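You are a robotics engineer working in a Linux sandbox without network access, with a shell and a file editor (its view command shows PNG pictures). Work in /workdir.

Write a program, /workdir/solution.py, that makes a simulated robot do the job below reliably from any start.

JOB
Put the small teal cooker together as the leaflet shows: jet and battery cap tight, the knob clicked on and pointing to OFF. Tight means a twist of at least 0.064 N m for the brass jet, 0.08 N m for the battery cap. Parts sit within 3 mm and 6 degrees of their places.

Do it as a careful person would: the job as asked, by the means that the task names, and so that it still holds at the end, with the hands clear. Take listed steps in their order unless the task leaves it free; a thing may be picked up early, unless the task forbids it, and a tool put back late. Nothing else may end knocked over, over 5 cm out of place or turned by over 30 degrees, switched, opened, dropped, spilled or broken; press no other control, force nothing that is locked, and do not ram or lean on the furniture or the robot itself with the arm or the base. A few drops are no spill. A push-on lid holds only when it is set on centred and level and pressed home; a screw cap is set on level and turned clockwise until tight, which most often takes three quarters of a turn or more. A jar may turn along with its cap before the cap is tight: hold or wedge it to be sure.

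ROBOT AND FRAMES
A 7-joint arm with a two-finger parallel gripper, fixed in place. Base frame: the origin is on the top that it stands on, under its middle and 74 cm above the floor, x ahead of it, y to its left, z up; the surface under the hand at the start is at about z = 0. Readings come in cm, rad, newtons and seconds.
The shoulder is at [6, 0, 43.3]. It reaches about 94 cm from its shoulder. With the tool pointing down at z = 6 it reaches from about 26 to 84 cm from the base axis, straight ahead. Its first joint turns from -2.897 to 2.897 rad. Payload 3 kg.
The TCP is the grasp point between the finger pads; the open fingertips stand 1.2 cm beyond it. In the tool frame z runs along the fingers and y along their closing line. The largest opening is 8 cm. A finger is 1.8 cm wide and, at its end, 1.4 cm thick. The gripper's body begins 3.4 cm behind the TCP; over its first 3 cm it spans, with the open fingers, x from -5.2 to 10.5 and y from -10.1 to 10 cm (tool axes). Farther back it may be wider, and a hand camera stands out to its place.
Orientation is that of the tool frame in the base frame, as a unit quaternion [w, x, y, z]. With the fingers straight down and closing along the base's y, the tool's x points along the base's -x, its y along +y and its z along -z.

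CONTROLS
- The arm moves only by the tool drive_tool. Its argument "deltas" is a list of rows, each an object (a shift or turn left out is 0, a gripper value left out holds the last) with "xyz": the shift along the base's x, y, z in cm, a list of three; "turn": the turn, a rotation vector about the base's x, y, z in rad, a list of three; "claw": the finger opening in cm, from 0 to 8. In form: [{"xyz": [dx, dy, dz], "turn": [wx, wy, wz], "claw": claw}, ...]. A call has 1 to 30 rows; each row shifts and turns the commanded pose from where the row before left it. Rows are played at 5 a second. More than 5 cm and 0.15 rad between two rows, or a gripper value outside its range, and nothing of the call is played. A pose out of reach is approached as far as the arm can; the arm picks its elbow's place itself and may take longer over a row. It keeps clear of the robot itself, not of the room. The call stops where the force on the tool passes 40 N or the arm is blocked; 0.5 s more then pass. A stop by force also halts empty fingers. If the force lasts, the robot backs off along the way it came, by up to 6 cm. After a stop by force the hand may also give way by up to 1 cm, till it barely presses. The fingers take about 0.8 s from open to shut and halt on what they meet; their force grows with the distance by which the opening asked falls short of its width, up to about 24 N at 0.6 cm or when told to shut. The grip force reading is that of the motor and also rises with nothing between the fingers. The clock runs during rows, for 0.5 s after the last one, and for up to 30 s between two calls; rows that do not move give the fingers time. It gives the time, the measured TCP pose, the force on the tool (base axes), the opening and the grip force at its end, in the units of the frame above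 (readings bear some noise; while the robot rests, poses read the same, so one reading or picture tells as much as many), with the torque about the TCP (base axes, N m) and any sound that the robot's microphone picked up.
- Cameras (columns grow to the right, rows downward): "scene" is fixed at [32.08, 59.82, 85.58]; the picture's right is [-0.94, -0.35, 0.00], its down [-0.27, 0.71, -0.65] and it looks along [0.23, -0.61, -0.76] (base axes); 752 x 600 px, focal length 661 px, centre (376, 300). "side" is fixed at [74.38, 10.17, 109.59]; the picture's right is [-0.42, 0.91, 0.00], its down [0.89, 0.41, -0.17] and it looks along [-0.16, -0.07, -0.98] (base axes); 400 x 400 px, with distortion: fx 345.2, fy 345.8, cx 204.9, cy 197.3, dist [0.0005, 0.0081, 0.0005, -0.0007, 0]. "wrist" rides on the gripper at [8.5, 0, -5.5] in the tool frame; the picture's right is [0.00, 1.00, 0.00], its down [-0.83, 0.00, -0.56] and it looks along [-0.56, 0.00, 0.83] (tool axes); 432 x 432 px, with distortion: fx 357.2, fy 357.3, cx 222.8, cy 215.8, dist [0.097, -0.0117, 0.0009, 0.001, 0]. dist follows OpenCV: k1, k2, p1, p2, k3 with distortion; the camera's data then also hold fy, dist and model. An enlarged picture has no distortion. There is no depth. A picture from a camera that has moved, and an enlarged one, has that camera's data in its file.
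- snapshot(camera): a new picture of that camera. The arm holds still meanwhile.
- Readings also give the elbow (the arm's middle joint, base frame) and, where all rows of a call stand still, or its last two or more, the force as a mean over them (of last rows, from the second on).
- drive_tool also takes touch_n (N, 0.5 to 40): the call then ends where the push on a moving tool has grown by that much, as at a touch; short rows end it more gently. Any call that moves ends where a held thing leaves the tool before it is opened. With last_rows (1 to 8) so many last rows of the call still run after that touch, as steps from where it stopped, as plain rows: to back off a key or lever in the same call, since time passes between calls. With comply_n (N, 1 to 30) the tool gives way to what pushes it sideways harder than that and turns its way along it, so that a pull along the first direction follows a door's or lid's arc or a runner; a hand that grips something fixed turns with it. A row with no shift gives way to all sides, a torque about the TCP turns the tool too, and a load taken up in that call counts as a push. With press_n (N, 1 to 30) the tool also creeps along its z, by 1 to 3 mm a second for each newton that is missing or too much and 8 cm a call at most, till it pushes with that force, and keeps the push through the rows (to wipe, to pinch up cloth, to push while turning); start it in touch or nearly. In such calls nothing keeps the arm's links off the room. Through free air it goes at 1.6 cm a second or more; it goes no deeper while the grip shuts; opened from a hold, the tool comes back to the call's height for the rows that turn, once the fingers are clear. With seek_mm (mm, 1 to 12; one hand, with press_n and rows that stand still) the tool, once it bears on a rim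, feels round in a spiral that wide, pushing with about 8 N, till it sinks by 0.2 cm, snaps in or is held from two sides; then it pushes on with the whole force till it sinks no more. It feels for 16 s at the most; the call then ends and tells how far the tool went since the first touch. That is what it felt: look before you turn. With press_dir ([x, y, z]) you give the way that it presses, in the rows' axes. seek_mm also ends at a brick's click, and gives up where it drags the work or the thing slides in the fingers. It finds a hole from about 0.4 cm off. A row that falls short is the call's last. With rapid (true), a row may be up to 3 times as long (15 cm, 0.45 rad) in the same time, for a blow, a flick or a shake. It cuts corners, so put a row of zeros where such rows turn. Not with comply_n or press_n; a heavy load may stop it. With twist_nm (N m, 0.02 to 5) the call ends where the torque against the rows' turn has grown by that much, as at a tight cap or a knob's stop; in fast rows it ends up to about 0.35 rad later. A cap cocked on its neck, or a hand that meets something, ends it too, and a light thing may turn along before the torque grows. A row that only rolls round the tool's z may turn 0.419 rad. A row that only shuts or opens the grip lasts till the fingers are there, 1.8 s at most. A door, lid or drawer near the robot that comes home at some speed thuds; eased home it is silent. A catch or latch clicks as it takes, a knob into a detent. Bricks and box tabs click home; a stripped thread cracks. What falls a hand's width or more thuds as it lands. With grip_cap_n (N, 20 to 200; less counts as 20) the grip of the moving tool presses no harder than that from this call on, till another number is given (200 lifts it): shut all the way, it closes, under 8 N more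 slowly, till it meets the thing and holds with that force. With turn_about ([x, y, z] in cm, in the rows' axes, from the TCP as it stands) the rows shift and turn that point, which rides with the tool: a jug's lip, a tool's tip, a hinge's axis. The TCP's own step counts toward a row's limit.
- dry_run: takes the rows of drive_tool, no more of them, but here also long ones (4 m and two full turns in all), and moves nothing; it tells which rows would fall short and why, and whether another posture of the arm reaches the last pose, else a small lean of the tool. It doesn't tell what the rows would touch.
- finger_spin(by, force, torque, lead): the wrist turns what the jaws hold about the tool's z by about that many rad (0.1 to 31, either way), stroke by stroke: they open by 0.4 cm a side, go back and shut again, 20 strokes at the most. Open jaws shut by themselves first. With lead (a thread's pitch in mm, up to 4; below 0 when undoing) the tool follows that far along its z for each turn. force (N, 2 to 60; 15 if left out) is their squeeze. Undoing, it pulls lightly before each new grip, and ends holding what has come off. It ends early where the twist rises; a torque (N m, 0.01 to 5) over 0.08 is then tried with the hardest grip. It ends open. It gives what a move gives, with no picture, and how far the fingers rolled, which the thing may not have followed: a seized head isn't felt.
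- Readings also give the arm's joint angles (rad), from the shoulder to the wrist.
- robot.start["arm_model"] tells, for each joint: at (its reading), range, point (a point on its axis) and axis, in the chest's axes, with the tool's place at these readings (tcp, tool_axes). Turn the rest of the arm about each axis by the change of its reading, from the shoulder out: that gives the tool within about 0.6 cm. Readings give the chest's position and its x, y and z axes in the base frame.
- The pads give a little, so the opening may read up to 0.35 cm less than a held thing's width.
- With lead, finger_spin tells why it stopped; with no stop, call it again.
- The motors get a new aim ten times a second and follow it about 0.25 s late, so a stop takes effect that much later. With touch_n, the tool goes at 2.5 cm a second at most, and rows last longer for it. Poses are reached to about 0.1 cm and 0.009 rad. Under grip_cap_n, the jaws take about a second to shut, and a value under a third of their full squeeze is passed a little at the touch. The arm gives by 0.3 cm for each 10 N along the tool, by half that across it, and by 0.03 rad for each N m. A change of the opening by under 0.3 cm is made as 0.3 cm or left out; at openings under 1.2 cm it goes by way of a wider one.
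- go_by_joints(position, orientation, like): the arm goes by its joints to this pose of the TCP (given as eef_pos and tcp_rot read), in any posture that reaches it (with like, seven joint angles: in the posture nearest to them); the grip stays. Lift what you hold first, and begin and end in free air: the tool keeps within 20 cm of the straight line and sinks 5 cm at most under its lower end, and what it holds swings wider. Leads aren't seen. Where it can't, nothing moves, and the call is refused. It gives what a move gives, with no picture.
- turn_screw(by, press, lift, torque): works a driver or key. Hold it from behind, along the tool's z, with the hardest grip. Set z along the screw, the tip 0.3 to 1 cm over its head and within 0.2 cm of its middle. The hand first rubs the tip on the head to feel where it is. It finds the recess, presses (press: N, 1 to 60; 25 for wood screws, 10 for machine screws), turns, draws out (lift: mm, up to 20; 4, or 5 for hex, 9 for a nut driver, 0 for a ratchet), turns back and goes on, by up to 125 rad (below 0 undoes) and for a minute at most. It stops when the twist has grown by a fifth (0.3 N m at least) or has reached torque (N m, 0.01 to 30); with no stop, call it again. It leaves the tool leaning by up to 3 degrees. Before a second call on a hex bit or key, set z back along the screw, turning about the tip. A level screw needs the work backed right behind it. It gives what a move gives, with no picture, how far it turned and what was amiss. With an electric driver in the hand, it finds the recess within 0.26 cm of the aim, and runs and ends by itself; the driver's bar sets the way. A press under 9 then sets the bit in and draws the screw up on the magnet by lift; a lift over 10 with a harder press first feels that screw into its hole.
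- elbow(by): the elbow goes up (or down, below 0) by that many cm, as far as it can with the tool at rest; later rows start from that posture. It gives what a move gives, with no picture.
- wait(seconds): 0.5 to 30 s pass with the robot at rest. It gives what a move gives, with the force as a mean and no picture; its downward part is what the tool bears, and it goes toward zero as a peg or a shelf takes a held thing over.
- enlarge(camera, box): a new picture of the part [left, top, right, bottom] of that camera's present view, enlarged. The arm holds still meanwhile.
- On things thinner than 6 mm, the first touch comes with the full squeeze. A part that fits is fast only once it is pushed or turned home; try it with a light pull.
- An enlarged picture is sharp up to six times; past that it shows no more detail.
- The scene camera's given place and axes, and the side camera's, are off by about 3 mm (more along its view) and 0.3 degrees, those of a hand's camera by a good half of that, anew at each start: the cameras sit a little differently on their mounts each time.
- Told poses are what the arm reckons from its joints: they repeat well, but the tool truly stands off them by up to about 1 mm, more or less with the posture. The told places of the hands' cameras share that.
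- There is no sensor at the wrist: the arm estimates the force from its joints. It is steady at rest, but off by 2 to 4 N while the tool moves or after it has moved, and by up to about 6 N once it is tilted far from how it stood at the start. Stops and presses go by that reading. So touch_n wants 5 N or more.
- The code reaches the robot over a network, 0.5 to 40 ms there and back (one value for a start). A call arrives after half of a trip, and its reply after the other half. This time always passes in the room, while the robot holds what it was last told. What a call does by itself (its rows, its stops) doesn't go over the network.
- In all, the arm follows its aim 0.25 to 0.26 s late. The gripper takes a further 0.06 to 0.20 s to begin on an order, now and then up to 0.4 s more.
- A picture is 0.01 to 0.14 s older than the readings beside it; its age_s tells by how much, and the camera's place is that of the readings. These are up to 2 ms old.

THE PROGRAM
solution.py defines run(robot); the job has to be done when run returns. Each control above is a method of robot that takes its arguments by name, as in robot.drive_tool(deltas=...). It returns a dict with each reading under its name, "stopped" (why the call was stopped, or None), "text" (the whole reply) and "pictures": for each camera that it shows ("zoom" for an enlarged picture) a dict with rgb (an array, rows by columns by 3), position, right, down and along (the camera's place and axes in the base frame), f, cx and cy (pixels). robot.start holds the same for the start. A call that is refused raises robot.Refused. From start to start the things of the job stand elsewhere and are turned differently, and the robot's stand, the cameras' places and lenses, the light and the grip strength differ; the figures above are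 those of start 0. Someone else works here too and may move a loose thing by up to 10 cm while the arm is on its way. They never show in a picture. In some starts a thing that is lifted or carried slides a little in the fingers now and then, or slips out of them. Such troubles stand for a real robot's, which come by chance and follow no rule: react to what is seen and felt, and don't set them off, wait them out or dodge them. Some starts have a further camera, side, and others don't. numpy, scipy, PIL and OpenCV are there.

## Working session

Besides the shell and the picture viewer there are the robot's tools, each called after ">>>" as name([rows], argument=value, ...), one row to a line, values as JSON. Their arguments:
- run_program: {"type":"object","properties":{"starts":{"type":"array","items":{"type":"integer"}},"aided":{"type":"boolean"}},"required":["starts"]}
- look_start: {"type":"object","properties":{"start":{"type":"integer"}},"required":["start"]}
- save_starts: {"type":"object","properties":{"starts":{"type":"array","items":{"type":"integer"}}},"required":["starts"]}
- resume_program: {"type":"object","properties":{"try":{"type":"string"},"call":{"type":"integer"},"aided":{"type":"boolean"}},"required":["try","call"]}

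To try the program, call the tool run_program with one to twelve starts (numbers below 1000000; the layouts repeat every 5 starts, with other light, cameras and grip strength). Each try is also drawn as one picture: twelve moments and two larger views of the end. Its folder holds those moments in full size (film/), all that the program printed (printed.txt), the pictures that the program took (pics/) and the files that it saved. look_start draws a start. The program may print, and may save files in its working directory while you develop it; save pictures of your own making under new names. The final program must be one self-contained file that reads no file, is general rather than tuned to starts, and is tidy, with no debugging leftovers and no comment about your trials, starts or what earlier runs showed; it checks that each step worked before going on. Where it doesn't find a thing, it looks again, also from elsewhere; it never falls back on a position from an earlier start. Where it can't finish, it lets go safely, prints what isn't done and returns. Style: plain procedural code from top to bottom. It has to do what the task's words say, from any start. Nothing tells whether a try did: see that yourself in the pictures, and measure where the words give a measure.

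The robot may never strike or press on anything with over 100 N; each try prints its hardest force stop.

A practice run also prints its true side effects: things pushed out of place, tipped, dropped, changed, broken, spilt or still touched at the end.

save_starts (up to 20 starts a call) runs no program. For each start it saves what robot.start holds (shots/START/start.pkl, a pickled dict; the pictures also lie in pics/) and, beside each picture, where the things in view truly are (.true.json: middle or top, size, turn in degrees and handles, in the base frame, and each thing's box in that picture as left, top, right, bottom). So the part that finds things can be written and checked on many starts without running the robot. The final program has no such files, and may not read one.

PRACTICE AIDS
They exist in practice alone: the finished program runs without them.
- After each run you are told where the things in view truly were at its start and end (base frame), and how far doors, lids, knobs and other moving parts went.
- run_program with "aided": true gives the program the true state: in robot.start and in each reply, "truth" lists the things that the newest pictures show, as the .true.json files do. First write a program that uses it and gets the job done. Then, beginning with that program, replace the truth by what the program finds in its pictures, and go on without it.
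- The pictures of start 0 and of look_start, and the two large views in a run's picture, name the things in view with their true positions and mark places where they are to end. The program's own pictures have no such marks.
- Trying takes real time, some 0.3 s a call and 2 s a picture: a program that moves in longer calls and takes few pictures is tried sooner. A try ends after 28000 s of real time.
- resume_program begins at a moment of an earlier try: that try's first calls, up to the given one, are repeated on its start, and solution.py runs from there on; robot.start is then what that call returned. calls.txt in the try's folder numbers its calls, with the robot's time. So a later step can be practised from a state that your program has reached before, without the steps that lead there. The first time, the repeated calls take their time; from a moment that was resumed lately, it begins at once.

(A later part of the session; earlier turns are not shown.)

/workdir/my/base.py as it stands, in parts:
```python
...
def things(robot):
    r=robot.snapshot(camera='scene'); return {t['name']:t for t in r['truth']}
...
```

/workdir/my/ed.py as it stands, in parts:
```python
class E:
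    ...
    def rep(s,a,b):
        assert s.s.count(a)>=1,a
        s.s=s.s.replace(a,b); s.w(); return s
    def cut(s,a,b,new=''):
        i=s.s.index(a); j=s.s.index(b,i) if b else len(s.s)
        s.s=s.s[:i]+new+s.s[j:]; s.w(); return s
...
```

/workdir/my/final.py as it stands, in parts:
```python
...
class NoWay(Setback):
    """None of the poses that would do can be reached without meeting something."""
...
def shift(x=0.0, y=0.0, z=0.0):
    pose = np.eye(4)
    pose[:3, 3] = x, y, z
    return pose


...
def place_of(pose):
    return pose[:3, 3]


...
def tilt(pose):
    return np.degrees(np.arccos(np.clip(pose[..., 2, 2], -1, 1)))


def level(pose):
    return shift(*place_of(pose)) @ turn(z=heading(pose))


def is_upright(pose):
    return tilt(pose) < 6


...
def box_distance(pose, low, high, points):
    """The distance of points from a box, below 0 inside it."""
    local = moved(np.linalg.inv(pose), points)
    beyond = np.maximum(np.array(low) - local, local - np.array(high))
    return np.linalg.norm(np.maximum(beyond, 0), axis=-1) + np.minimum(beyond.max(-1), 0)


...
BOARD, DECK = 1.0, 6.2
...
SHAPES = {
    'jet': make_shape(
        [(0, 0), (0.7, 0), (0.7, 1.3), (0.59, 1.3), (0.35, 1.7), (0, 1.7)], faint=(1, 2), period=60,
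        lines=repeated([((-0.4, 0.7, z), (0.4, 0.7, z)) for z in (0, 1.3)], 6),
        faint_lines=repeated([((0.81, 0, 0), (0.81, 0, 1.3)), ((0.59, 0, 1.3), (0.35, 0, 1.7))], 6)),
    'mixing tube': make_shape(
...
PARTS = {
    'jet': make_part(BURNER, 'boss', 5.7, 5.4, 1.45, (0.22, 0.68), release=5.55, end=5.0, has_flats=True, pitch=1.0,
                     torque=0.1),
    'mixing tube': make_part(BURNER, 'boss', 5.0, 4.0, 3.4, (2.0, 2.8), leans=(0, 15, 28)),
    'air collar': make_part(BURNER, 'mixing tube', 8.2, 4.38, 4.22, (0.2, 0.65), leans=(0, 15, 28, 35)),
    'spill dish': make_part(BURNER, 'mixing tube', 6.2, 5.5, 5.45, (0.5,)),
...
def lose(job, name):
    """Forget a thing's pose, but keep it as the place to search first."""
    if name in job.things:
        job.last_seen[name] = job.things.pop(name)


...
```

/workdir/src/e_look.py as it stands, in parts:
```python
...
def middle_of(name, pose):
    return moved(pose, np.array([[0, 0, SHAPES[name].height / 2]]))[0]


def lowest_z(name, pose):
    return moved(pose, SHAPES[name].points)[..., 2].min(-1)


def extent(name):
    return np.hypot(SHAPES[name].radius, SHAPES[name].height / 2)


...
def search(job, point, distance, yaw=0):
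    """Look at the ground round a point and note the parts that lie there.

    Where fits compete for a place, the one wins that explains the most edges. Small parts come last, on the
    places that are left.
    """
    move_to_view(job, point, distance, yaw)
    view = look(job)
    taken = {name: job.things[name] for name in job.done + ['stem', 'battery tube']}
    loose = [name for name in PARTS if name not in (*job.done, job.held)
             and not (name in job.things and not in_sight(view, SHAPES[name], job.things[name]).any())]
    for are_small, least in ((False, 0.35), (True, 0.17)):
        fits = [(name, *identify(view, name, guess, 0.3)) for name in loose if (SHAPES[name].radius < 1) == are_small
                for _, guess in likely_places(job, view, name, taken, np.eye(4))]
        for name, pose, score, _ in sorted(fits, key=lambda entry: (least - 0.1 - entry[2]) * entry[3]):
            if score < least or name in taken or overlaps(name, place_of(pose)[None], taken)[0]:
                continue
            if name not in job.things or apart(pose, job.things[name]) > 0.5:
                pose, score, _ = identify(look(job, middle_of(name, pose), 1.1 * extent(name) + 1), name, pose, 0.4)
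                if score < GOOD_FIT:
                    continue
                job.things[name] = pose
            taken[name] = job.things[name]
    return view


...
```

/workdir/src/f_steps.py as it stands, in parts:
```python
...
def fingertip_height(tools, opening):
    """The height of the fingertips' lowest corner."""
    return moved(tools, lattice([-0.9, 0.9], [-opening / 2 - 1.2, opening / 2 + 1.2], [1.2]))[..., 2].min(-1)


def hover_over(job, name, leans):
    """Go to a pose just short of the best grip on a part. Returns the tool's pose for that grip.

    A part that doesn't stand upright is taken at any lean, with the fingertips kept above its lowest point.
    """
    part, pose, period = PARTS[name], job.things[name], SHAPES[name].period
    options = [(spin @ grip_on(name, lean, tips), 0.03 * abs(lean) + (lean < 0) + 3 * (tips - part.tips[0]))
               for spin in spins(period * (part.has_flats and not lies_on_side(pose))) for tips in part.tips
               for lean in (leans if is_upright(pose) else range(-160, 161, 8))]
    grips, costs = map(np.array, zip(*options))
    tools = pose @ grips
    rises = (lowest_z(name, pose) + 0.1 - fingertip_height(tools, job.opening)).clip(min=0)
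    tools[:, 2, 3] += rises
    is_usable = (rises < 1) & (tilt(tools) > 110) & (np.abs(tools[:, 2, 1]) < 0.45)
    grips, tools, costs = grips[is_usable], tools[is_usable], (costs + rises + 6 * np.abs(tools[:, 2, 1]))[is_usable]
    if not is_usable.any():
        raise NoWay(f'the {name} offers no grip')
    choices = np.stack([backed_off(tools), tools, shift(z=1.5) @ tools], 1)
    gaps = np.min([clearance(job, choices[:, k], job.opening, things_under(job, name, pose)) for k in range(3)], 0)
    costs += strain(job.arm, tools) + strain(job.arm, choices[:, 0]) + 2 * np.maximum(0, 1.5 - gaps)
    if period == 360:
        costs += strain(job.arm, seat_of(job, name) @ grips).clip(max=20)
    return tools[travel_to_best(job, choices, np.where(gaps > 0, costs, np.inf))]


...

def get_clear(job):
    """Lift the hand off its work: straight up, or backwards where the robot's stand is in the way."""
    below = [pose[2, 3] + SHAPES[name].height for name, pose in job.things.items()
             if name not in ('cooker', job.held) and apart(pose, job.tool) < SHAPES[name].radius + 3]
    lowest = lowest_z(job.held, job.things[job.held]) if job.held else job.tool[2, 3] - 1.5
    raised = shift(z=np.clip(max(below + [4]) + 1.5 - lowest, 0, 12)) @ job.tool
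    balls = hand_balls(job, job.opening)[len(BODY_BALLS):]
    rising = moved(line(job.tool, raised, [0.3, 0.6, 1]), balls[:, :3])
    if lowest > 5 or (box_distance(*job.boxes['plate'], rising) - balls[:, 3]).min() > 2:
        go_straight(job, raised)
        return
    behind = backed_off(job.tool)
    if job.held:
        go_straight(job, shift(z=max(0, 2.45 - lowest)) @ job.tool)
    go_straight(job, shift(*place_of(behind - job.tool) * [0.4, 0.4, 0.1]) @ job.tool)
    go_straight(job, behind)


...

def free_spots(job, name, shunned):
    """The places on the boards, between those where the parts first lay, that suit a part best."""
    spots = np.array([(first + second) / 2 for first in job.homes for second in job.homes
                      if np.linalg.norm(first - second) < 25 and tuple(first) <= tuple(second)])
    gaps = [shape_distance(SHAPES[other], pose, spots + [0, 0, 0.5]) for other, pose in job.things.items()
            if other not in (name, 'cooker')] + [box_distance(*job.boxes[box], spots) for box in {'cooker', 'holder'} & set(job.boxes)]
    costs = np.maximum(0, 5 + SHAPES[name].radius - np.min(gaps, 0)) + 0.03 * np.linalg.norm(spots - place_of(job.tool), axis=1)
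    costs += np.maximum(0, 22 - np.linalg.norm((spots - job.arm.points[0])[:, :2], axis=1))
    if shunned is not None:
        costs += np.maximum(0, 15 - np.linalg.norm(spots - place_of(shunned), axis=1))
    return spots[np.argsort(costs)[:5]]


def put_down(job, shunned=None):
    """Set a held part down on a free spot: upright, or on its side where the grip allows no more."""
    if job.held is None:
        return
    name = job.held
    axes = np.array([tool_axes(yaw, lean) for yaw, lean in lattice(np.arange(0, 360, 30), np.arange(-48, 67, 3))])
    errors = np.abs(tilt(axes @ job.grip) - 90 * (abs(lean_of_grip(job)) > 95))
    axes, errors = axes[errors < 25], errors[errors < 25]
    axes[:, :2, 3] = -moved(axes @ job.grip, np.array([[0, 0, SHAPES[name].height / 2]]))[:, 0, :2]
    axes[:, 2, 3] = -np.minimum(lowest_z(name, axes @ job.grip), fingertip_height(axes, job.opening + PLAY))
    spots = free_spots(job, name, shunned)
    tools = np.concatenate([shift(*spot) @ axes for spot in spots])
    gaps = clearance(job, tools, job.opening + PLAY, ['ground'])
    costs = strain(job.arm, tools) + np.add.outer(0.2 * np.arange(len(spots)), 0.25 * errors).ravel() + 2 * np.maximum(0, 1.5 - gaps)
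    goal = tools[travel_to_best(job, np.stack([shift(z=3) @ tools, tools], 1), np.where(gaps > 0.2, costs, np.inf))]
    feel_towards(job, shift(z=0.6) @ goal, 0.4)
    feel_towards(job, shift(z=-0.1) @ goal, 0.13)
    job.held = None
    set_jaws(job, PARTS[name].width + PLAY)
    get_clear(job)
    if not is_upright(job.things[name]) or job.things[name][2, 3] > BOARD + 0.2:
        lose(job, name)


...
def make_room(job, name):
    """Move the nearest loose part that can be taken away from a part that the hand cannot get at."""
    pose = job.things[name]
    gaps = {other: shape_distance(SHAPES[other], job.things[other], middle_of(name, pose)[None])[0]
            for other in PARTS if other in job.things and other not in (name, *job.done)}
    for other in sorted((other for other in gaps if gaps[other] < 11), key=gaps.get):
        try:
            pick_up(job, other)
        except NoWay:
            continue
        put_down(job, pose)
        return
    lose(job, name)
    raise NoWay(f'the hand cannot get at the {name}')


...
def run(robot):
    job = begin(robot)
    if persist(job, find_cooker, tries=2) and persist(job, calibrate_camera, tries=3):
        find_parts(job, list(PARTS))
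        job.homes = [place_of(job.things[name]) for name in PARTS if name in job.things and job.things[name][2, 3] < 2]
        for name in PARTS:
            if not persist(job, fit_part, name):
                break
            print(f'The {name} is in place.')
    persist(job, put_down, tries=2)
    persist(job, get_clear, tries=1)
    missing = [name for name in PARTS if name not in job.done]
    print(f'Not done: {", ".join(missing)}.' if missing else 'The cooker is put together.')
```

```bash
cd /workdir; cat my/build.sh my/dev.py my/x4.py my/x8.py my/sl.sh my/ed.py
```

```text
cd /workdir; cat src/[a-z]_*.py > my/final.py
if [ "$1" = final ]; then cp my/final.py solution.py; else cat my/final.py my/dev.py $1 > solution.py; fi
python3 -m pyflakes my/final.py 2>/dev/null; python3 -c "import ast;ast.parse(open('solution.py').read())"; wc -l my/final.py


# ---- dev only
import pickle as _pk, time as _time, builtins as _b, traceback as _tb
_LOG=open('log.txt','a'); _N=[0]; _T=[0.0]; _C=[0]; _TRUTH={}; _JOB=[None]
FULL={'jet':'brass jet','mixing tube':'mixing tube','air collar':'copper air collar','spill dish':'spill dish','burner cup':'burner cup','flame ring':'brass flame ring','burner disc':'black burner disc','battery':'spark battery','battery cap':'battery cap','dial ring':'chrome dial ring','knob':'pointer knob','pot rest':'black pot rest'}
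def _log(*a): _b.print('%d %.0f'%(_C[0],_T[0]),*a,file=_LOG,flush=True)
def print(*a): _log('PRINT',*a); _b.print(*a)
def _f(v,n=2): return '['+' '.join('%.*f'%(n,x) for x in v)+']'
class _Proxy:
    def __init__(s,r): s._r=r; s.start=r.start; s.Refused=r.Refused
    def __getattr__(s,k):
        f=getattr(s._r,k)
        def g(**kw):
            r=f(**kw); _C[0]+=1; _T[0]=r.get('time_s',_T[0])
            for t in r.get('truth',[]): _TRUTH[t['name']]=(_C[0],t)
            if 'eef_pos' in r:
                ex=' '.join(l for l in r['text'].split('\n') if l.startswith(('heard','out of','fingers rolled','strokes','seek','felt','press')))
                _log('.',k,len(kw.get('deltas',[])),'touch' if 'touch_n' in kw else 'SEEK' if 'seek_mm' in kw else '',_f(r['eef_pos']),'F',_f(r['contact_force'],1),'op',r['opening'],'J',_f(r['joint angles']),ex,('STOP '+r['stopped'][:70]) if r['stopped'] else '')
            elif k=='dry_run' and 'would fall short' in r: _log('DRY',r['text'][:150])
            return r
        return g
_fit,_measure,_begin,_look=fit,measure,begin,look
def look(job,*a,**k):
    v=_look(job,*a,**k); _N[0]+=1; v.n=_N[0]; v.call=_C[0]
    _pk.dump(dict(png=cv2.imencode('.png',v.rgb)[1],pose=v.pose,f=v.f,centre=v.centre,screens=v.screens,things=dict(job.things),boxes=dict(job.boxes),held=job.held,tool=job.tool,args=(a,k)),open('v%03d.pkl'%v.n,'wb'))
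    return v
def fit(view,name,guess,reach,others=(),pivot=None):
    if not hasattr(view,'n'): return _fit(view,name,guess,reach,others,pivot)
    t=_time.process_time(); pose,s=_fit(view,name,guess,reach,others,pivot); d=np.linalg.inv(guess)@pose
    who=_tb.extract_stack()[-3].name if _tb.extract_stack()[-2].name=='measure' else 'closeup' if view.f>400 and _tb.extract_stack()[-2].name=='identify' else '-'+_tb.extract_stack()[-2].name
    tr=_TRUTH.get(FULL.get(name)); e=''
    if tr and tr[0]==view.call: e='TRUE err '+_f(place_of(pose)-np.r_[tr[1]['centre'][:2],tr[1]['foot_top_z'][0]])+' tilt %s yaw %s'%(tr[1]['tilt'],tr[1]['yaw'])
    _log('FIT' if who[0]!='-' else 'fit','v%d'%view.n,who,'|'+name+'|','s %.2f'%s,_f(place_of(pose)),'yaw %.1f tilt %.1f'%(heading(pose),tilt(pose)),'d',_f(place_of(d)),'t %.1f'%(_time.process_time()-t),e)
    _pk.dump((view.n,who,name,guess,reach,pivot,pose,s),open('fits.pkl','ab'))
    return pose,s
def _wrap(n):
    f=globals()[n]
    def g(job,*a,**k):
        if n!='measure_grip': _log('>',n,*[x for x in a if isinstance(x,str)])
        if n=='fit_part': _pk.dump({k:v for k,v in vars(job).items() if k!='robot'},open('job_%d.pkl'%_C[0],'wb'))
        _g=job.grip; r=f(job,*a,**k)
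        if n=='measure_grip' and job.held:
            tr=_TRUTH.get(FULL[job.held])
            if tr and tr[0]==_C[0]:
                e=place_of(job.things[job.held])-np.r_[tr[1]['centre'][:2],tr[1]['foot_top_z'][0]]
                _log('HELD' if abs(e).max()>.2 or tr[1]['tilt']>2 or not is_near(job.grip,_g,.2,2) else 'held',job.held,'err',_f(e),'true tilt',tr[1]['tilt'],'est tilt %.1f'%tilt(job.things[job.held]),'change',_f(place_of(np.linalg.inv(_g)@job.grip)))
        if n=='hover_over': _log('GRIP',a[0],'yaw %.0f lean %.0f'%(heading(job.tool),180-tilt(job.tool)))
        if n=='calibrate_camera': _log('MOUNT',_f(place_of(job.mount),3),_f(place_of(job.things['cooker'])),'%.2f'%heading(job.things['cooker']))
        return r
    globals()[n]=g
for _n in 'measure_grip find_cooker calibrate_camera search fit_part hover_over pick_up set_down screw_home click_home put_down make_room examine fetch'.split(): _wrap(_n)
_run=run
def run(robot):
    t=_time.time()
    try: _run(_Proxy(robot))
    except Exception: _log('CRASH',_tb.format_exc()); _b.print('CRASH')
    if 'brass jet' in _TRUTH and 'small teal cooker' in _TRUTH:
        o=np.array(_TRUTH['brass jet'][1]['centre']); y=_TRUTH['small teal cooker'][1]['yaw']
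        _log('FINAL yaw',y,' '.join('%s(%.1f,%.1f,z%.1f,t%d,y%d)'%(n.split()[-1][:4],*(np.array(t['centre'][:2])-o[:2]),t['centre'][2],t['tilt'],t['yaw']) for n in PARTS for t in [_TRUTH.get(FULL[n],(0,None))[1]] if t))
    _log('END real %.0f cpu %.0f'%(_time.time()-t,_time.process_time()))

_fp=find_parts; _NF=[0]
def find_parts(job,wanted):
    _fp(job,wanted)
    if any(n not in job.things for n in wanted): raise SystemExit('dev: not found')
_run0=_run
def _run(robot):
    try: _run0(robot)
    except SystemExit as e: print('Not done:',e)
_pr=print
def print(*a):
    _log('PRINT',*a)
    if not str(a[0]).endswith('in place.'): _b.print(str(a[0])[:110])

def _truth(job,name):
    t=_TRUTH.get(FULL[name]); return '%s tilt %s age %d'%(t[1]['centre'],t[1]['tilt'],_C[0]-t[0])
_ex=examine
def examine(job,view,name):
    _ex(job,view,name); _log('EXAM',name,(_f(middle_of(name,job.things[name]),1)+' tilt %.0f'%tilt(job.things[name])) if name in job.things else 'none','true',_truth(job,name))
_fp=find_parts
def _run(robot):
    job=begin(robot); find_cooker(job); calibrate_camera(job); find_parts(job,list(PARTS))
    job.homes=[place_of(job.things[name]) for name in PARTS if name in job.things]
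    rng=np.random.default_rng(int(abs(job.mount[0,3])*1e6)%1000)
    names=[str(n) for n in rng.permutation(['battery cap','battery','knob','dial ring','jet','mixing tube','air collar','burner disc','flame ring','burner cup'])[:5]]
    calls=[0]; s0=globals()['search']
    def search(*a):
        calls[0]+=1
        if calls[0]>6: raise SystemExit
        return s0(*a)
    globals()['search']=search
    for name in names:
        try:
            calls[0]=0; fetch(job,name); spot=free_spots(job,name,None)[rng.integers(5)]
            spot=spot+.3*(np.mean([h for h in job.homes if np.linalg.norm(h-spot)<25],0)-spot)
            a=rng.choice([45,65,75,-45]); T=np.array([shift(*spot+[0,0,rng.uniform(5.5,8)])@tool_axes(y,a) for y in range(0,360,20)])
            travel_to_best(job,T[:,None],np.where(clearance(job,T,8)>0,strain(job.arm,T),np.inf))
            job.held=None; t=tilt(job.things[name]); set_jaws(job,8); lose(job,name); go_straight(job,shift(z=6)@job.tool); _log('DROP',name,'at tilt %.0f'%t); calls[0]=0
            if persist(job,fetch,name,tries=3):
                measure_grip(job); _log('GOT',name,'lean %.0f'%lean_of_grip(job),'est tilt %.0f'%tilt(job.things[name]),_f(middle_of(name,job.things[name]),1),'true',_truth(job,name)); put_down(job)
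            else: _log('FAIL',name,_truth(job,name))
        except (Setback,SystemExit) as e:
            _log('FAIL',name,e,_truth(job,name))
            if job.held: persist(job,put_down,tries=1); job.held=None; set_jaws(job,8)
            persist(job,get_clear,tries=1)
_pr=print
def print(*a): _log('PRINT',*a)
# slides: in-hand errors against truth, setbacks
for d in $(ls -d /workdir/runs/$1*); do echo "== $(basename $d) $(grep END $d/log.txt) seeks $(grep -c SEEK $d/log.txt)"; grep -E "${2:-PRINT (Setback|Not|One)|CRASH|Error|passed its|HELD|FINAL}" $d/log.txt | cut -c1-${C:-400}; done
class E:
    def __init__(s,p): s.p='/workdir/src/'+p; s.s=open(s.p).read()
    def rep(s,a,b):
        assert s.s.count(a)>=1,a
        s.s=s.s.replace(a,b); s.w(); return s
    def cut(s,a,b,new=''):
        i=s.s.index(a); j=s.s.index(b,i) if b else len(s.s)
        s.s=s.s[:i]+new+s.s[j:]; s.w(); return s
    def w(s): open(s.p,'w').write(s.s)
```

```bash
cd /workdir/my; cat > e.py <<'EOF'
from ed import E
f=E('f_steps.py')
f.cut('def free_spots','def put_down','''def free_spots(job, name, shunned=None):
    """The free places on the boards, between those where parts have lain, that suit a part best."""
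    radius = SHAPES[name].radius
    spots = np.array([(first + second) / 2 for first in job.homes for second in job.homes
                      if np.linalg.norm(first - second) < 25 and tuple(first) <= tuple(second)]).reshape(-1, 3)
    gaps = [box_distance(*job.boxes[box], spots) for box in {'cooker', 'holder'} & set(job.boxes)]
    gaps += [np.linalg.norm(spots[:, :2] - middle_of(other, pose)[:2], axis=1) - extent(other)
             for other, pose in job.things.items() if other not in (name, 'cooker')]
    if shunned is not None:
        gaps.append(np.linalg.norm(spots - place_of(shunned), axis=1) - 8)
    room = np.min(gaps, 0) - radius
    costs = np.maximum(0, 5 - room) + 0.03 * np.linalg.norm(spots - place_of(job.tool), axis=1)
    costs += np.maximum(0, 22 - np.linalg.norm((spots - job.arm.points[0])[:, :2], axis=1))
    return [spots[number] for number in np.argsort(costs) if room[number] > -0.1 * radius][:5]


''')
f.rep('''    spots = free_spots(job, name, shunned)
''','''    spots = free_spots(job, name, shunned)
    if not spots:
        raise NoWay(f'there is no free spot for the {name}')
''')
f.rep('''    get_clear(job)
    if not is_upright(job.things[name]) or job.things[name][2, 3] > BOARD + 0.2:
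        lose(job, name)
''','''    get_clear(job)
    pose = job.things[name]
    if tilt(pose) < 30:
        job.things[name] = shift(z=BOARD - pose[2, 3]) @ level(pose)
    else:
        lose(job, name)
''')
f.rep("if gaps[other] < 11), key=gaps.get):","if gaps[other] < 11 and free_spots(job, other, pose)), key=gaps.get):")
f.rep("rises = (lowest_z(name, pose) + 0.1 - fingertip_height(tools, job.opening)).clip(min=0)","rises = (lowest_z(name, pose) + (0.1 if is_upright(pose) else 0.2) - fingertip_height(tools, job.opening)).clip(min=0)")
f.rep("(rises < 1) &","(rises < 1.1) &")
f.rep("""        job.homes = [place_of(job.things[name]) for name in PARTS if name in job.things and job.things[name][2, 3] < 2]
""","")
g=E('e_look.py')
g.rep("""                job.things[name] = pose
            taken""","""                job.things[name] = pose
                if pose[2, 3] < BOARD + 1:
                    job.homes.append(place_of(pose))
            taken""")
EOF
python3 e.py; cd ..
sh my/build.sh my/x4.py
```

```text
1457 my/final.py
```

```bash
cd /workdir/my; cat > e.py <<'EOF'
from ed import E
f=E('f_steps.py')
f.rep("if room[number] > -0.1 * radius][:5]","if shunned is None or room[number] > 0][:5]")
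f.rep('''    """The free places on the boards, between those where parts have lain, that suit a part best."""''','''    """The places on the boards, between those where parts have lain, that leave a part the most room.

    Where it is to be moved away from a shunned pose, only places that are wholly free count.
    """''')
f.rep('''    if not spots:
        raise NoWay(f'there is no free spot for the {name}')
''','''    if not spots:
        raise NoWay(f'there is no free spot for the {name}')
''')
EOF
python3 e.py; cd ..; sh my/build.sh my/x4.py
```

```text
1460 my/final.py
```

>>> run_program(starts=[15,16,17,18,19], aided=true)

```text
start 15: the program ran to its end; ended at 804 s after 446 calls; force stops 1, the hardest at 40 N; side effects: none; picture: runs/033_start15/film.png
truly, at the start (base frame, cm): small teal cooker middle [49.9, -8.3, 4.2], turned 136.0 degrees; mixing tube middle [39.9, 11.6, 3.1], turned 138.0 degrees; copper air collar middle [33.7, 16.9, 1.7], turned 138.0 degrees; spill dish middle [27.7, 5.4, 1.8], turned 138.0 degrees; burner cup middle [26.2, 22.3, 2.1], turned 138.0 degrees; brass flame ring middle [42.1, 19.8, 1.9], turned 138.0 degrees; black burner disc middle [35.0, 25.9, 1.7], turned 138.0 degrees; black pot rest middle [65.6, -31.6, 4.3], turned 135.0 degrees; spark battery middle [15.4, 11.0, 3.5], turned 138.0 degrees; chrome dial ring middle [83.0, -25.7, 1.5], turned 135.0 degrees; brass jet middle [71.0, -13.7, 1.9], turned 135.0 degrees; battery cap middle [20.0, 16.0, 2.4], turned 138.0 degrees; pointer knob middle [76.9, -19.6, 2.3], turned 135.0 degrees; cooker leaflet middle [29.3, -29.4, 13.3], turned 132.0 degrees; cooker parts board middle [30.0, 14.0, 1.1], turned 138.0 degrees
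truly, at the end (base frame, cm): small teal cooker middle [49.9, -8.3, 4.2], turned 136.0 degrees; mixing tube middle [48.6, -9.6, 6.1], turned 135.0 degrees; copper air collar middle [48.6, -9.7, 5.1], turned 94.0 degrees; spill dish middle [48.6, -9.7, 6.3], turned 141.0 degrees; burner cup middle [48.6, -9.6, 8.3], turned 71.0 degrees; brass flame ring middle [48.6, -9.7, 9.6], turned 94.0 degrees; black burner disc middle [48.7, -9.6, 10.5], turned 106.0 degrees; black pot rest middle [48.5, -9.7, 9.5], turned -44.0 degrees; spark battery middle [63.3, -4.8, 6.5], turned 172.0 degrees; chrome dial ring middle [53.2, 5.2, 6.7], turned -20.0 degrees; brass jet middle [48.6, -9.6, 5.9], turned -45.0 degrees; battery cap middle [63.3, -4.7, 8.0], turned 101.0 degrees; pointer knob middle [53.3, 5.1, 8.5], turned 136.0 degrees; cooker parts board middle [69.4, -27.7, 0.5], turned 135.0 degrees; cooker leaflet middle [29.3, -29.4, 13.3], turned 132.0 degrees
Setback: the burner cup slipped out of the fingers.
Setback: the burner disc slipped out of the fingers.
Setback: the burner disc is not where it was seen.
Setback: the burner disc slipped out of the fingers.
The cooker is put together.

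start 16: the program ran to its end; ended at 658 s after 383 calls; force stops 0; side effects: none; picture: runs/033_start16/film.png
truly, at the start (base frame, cm): small teal cooker middle [28.3, -40.1, 4.2], turned 87.0 degrees; mixing tube middle [33.9, -20.9, 3.1], turned 90.0 degrees; copper air collar middle [33.7, -12.7, 1.7], turned 90.0 degrees; spill dish middle [21.1, -16.0, 1.8], turned 90.0 degrees; burner cup middle [32.6, -3.6, 2.1], turned 90.0 degrees; brass flame ring middle [41.5, -17.0, 1.9], turned 90.0 degrees; black burner disc middle [41.3, -7.6, 1.7], turned 90.0 degrees; black pot rest middle [23.2, -68.2, 4.3], turned 90.0 degrees; spark battery middle [17.0, -3.2, 3.5], turned 90.0 degrees; chrome dial ring middle [39.8, -76.3, 1.5], turned 90.0 degrees; brass jet middle [39.6, -59.3, 1.9], turned 90.0 degrees; battery cap middle [23.8, -3.1, 2.4], turned 90.0 degrees; pointer knob middle [39.7, -67.6, 2.3], turned 90.0 degrees; cooker parts board middle [29.1, -11.9, 1.1], turned 90.0 degrees
truly, at the end (base frame, cm): small teal cooker middle [28.3, -40.1, 4.2], turned 87.0 degrees; mixing tube middle [26.5, -39.9, 6.1], turned 87.0 degrees; copper air collar middle [26.6, -40.0, 5.1], turned 48.0 degrees; spill dish middle [26.5, -39.9, 6.3], turned 96.0 degrees; burner cup middle [26.6, -40.0, 8.3], turned 38.0 degrees; brass flame ring middle [26.6, -40.0, 9.6], turned 68.0 degrees; black burner disc middle [26.6, -40.0, 10.5], turned 38.0 degrees; black pot rest middle [26.5, -40.0, 9.5], turned -93.0 degrees; spark battery middle [39.9, -47.7, 6.5], turned 42.0 degrees; chrome dial ring middle [40.6, -33.7, 6.7], turned -42.0 degrees; brass jet middle [26.5, -40.0, 5.9], turned 150.0 degrees; battery cap middle [39.9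, -47.6, 8.0], turned 52.0 degrees; pointer knob middle [40.6, -33.7, 8.5], turned 87.0 degrees; cooker parts board middle [28.7, -68.2, 0.5], turned 90.0 degrees; cooker leaflet middle [-1.7, -40.5, 13.3], turned 84.0 degrees
Setback: the battery is not where it was seen.
The cooker is put together.

start 17: the program ran to its end; ended at 668 s after 378 calls; force stops 0; side effects: none; picture: runs/033_start17/film.png
truly, at the start (base frame, cm): small teal cooker middle [49.1, -7.9, 4.2], turned 136.0 degrees; mixing tube middle [39.8, 11.4, 3.1], turned 139.0 degrees; copper air collar middle [33.5, 16.7, 1.7], turned 139.0 degrees; spill dish middle [27.6, 5.1, 1.8], turned 139.0 degrees; burner cup middle [26.0, 21.9, 2.1], turned 139.0 degrees; brass flame ring middle [41.9, 19.7, 1.9], turned 139.0 degrees; black burner disc middle [34.7, 25.7, 1.7], turned 139.0 degrees; black pot rest middle [66.0, -30.8, 4.3], turned 136.0 degrees; spark battery middle [15.3, 10.5, 3.5], turned 139.0 degrees; chrome dial ring middle [83.3, -24.7, 1.5], turned 136.0 degrees; brass jet middle [71.2, -12.9, 1.9], turned 136.0 degrees; battery cap middle [19.8, 15.6, 2.4], turned 139.0 degrees; pointer knob middle [77.1, -18.7, 2.3], turned 136.0 degrees; cooker parts board middle [29.9, 13.7, 1.1], turned 139.0 degrees
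truly, at the end (base frame, cm): small teal cooker middle [49.1, -7.9, 4.2], turned 136.0 degrees; mixing tube middle [47.8, -9.2, 6.1], turned 136.0 degrees; copper air collar middle [47.7, -9.1, 5.1], turned 95.0 degrees; spill dish middle [47.8, -9.2, 6.3], turned 145.0 degrees; burner cup middle [47.7, -9.2, 8.3], turned 75.0 degrees; brass flame ring middle [47.7, -9.2, 9.6], turned 100.0 degrees; black burner disc middle [47.7, -9.2, 10.5], turned 85.0 degrees; black pot rest middle [47.9, -9.2, 9.5], turned -44.0 degrees; spark battery middle [62.5, -4.2, 6.5], turned 165.0 degrees; chrome dial ring middle [52.3, 5.6, 6.7], turned -18.0 degrees; brass jet middle [47.8, -9.2, 5.9], turned -45.0 degrees; battery cap middle [62.5, -4.1, 8.0], turned 106.0 degrees; pointer knob middle [52.4, 5.6, 8.5], turned 137.0 degrees; cooker parts board middle [69.8, -26.9, 0.5], turned 136.0 degrees; cooker leaflet middle [29.2, -30.4, 13.3], turned 136.0 degrees
Setback: the pot rest slipped out of the fingers.
The cooker is put together.

start 18: the program ran to its end; ended at 698 s after 407 calls; force stops 1, the hardest at 40 N; side effects: none; picture: runs/033_start18/film.png
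truly, at the start (base frame, cm): small teal cooker middle [49.8, -6.2, 4.2], turned 140.0 degrees; mixing tube middle [39.6, 11.2, 3.1], turned 134.0 degrees; copper air collar middle [33.7, 17.0, 1.7], turned 134.0 degrees; spill dish middle [26.9, 5.9, 1.8], turned 134.0 degrees; burner cup middle [26.7, 22.8, 2.1], turned 134.0 degrees; brass flame ring middle [42.4, 19.2, 1.9], turned 134.0 degrees; black burner disc middle [35.8, 25.8, 1.7], turned 134.0 degrees; black pot rest middle [66.0, -31.4, 4.3], turned 134.0 degrees; spark battery middle [15.1, 12.4, 3.5], turned 134.0 degrees; chrome dial ring middle [83.6, -25.8, 1.5], turned 134.0 degrees; brass jet middle [71.8, -13.6, 1.9], turned 134.0 degrees; battery cap middle [20.0, 17.1, 2.4], turned 134.0 degrees; pointer knob middle [77.6, -19.6, 2.3], turned 134.0 degrees; cooker parts board middle [29.9, 14.4, 1.1], turned 134.0 degrees
truly, at the end (base frame, cm): small teal cooker middle [49.8, -6.2, 4.2], turned 140.0 degrees; mixing tube middle [48.7, -7.7, 6.1], turned 50.0 degrees; copper air collar middle [48.6, -7.7, 5.1], turned 93.0 degrees; spill dish middle [48.6, -7.6, 6.3], turned 73.0 degrees; burner cup middle [48.7, -7.7, 8.3], turned 74.0 degrees; brass flame ring middle [48.8, -7.7, 9.6], turned 134.0 degrees; black burner disc middle [48.8, -7.7, 10.5], turned 84.0 degrees; black pot rest middle [48.7, -7.7, 9.5], turned -39.0 degrees; spark battery middle [62.8, -1.6, 6.5], turned 173.0 degrees; chrome dial ring middle [52.2, 7.4, 6.7], turned -21.0 degrees; brass jet middle [48.6, -7.7, 5.9], turned -152.0 degrees; battery cap middle [62.9, -1.6, 8.0], turned 109.0 degrees; pointer knob middle [52.2, 7.4, 8.5], turned 140.0 degrees; cooker parts board middle [70.0, -27.6, 0.5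], turned 134.0 degrees; cooker leaflet middle [26.3, -29.8, 13.3], turned 130.0 degrees
Setback: the mixing tube slipped out of the fingers.
Setback: the battery tube is not where it was seen.
The cooker is put together.

start 19: the program ran to its end; ended at 696 s after 396 calls; force stops 0; side effects: none; picture: runs/033_start19/film.png
truly, at the start (base frame, cm): small teal cooker middle [28.6, -39.1, 4.2], turned 89.0 degrees; mixing tube middle [35.5, -19.5, 3.1], turned 91.0 degrees; copper air collar middle [35.1, -11.3, 1.7], turned 91.0 degrees; spill dish middle [22.6, -14.7, 1.8], turned 91.0 degrees; burner cup middle [34.0, -2.2, 2.1], turned 91.0 degrees; brass flame ring middle [43.0, -15.5, 1.9], turned 91.0 degrees; black burner disc middle [42.6, -6.1, 1.7], turned 91.0 degrees; black pot rest middle [23.5, -67.2, 4.3], turned 90.0 degrees; spark battery middle [18.4, -1.9, 3.5], turned 91.0 degrees; chrome dial ring middle [40.0, -75.3, 1.5], turned 90.0 degrees; brass jet middle [39.9, -58.3, 1.9], turned 90.0 degrees; battery cap middle [25.2, -1.8, 2.4], turned 91.0 degrees; pointer knob middle [40.0, -66.6, 2.3], turned 90.0 degrees; cooker leaflet middle [-4.0, -42.4, 13.3], turned 100.0 degrees; cooker parts board middle [29.0, -67.2, 0.5], turned 90.0 degrees
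truly, at the end (base frame, cm): small teal cooker middle [28.6, -39.1, 4.2], turned 89.0 degrees; mixing tube middle [26.7, -38.9, 6.1], turned 88.0 degrees; copper air collar middle [26.7, -38.9, 5.1], turned 50.0 degrees; spill dish middle [26.8, -39.0, 6.3], turned 110.0 degrees; burner cup middle [26.7, -38.9, 8.3], turned 29.0 degrees; brass flame ring middle [26.7, -38.8, 9.6], turned 60.0 degrees; black burner disc middle [26.7, -38.8, 10.5], turned 40.0 degrees; black pot rest middle [26.6, -39.0, 9.5], turned -91.0 degrees; spark battery middle [40.4, -46.3, 6.5], turned 120.0 degrees; chrome dial ring middle [40.7, -32.3, 6.7], turned -41.0 degrees; brass jet middle [26.8, -39.0, 5.9], turned 149.0 degrees; battery cap middle [40.4, -46.3, 8.0], turned 80.0 degrees; pointer knob middle [40.7, -32.3, 8.5], turned 89.0 degrees; cooker parts board middle [29.0, -67.2, 0.5], turned 90.0 degrees; cooker leaflet middle [-4.0, -42.4, 13.3], turned 100.0 degrees
Setback: the battery tube is not where it was seen.
Setback: the knob is not where it was seen.
The cooker is put together.
```

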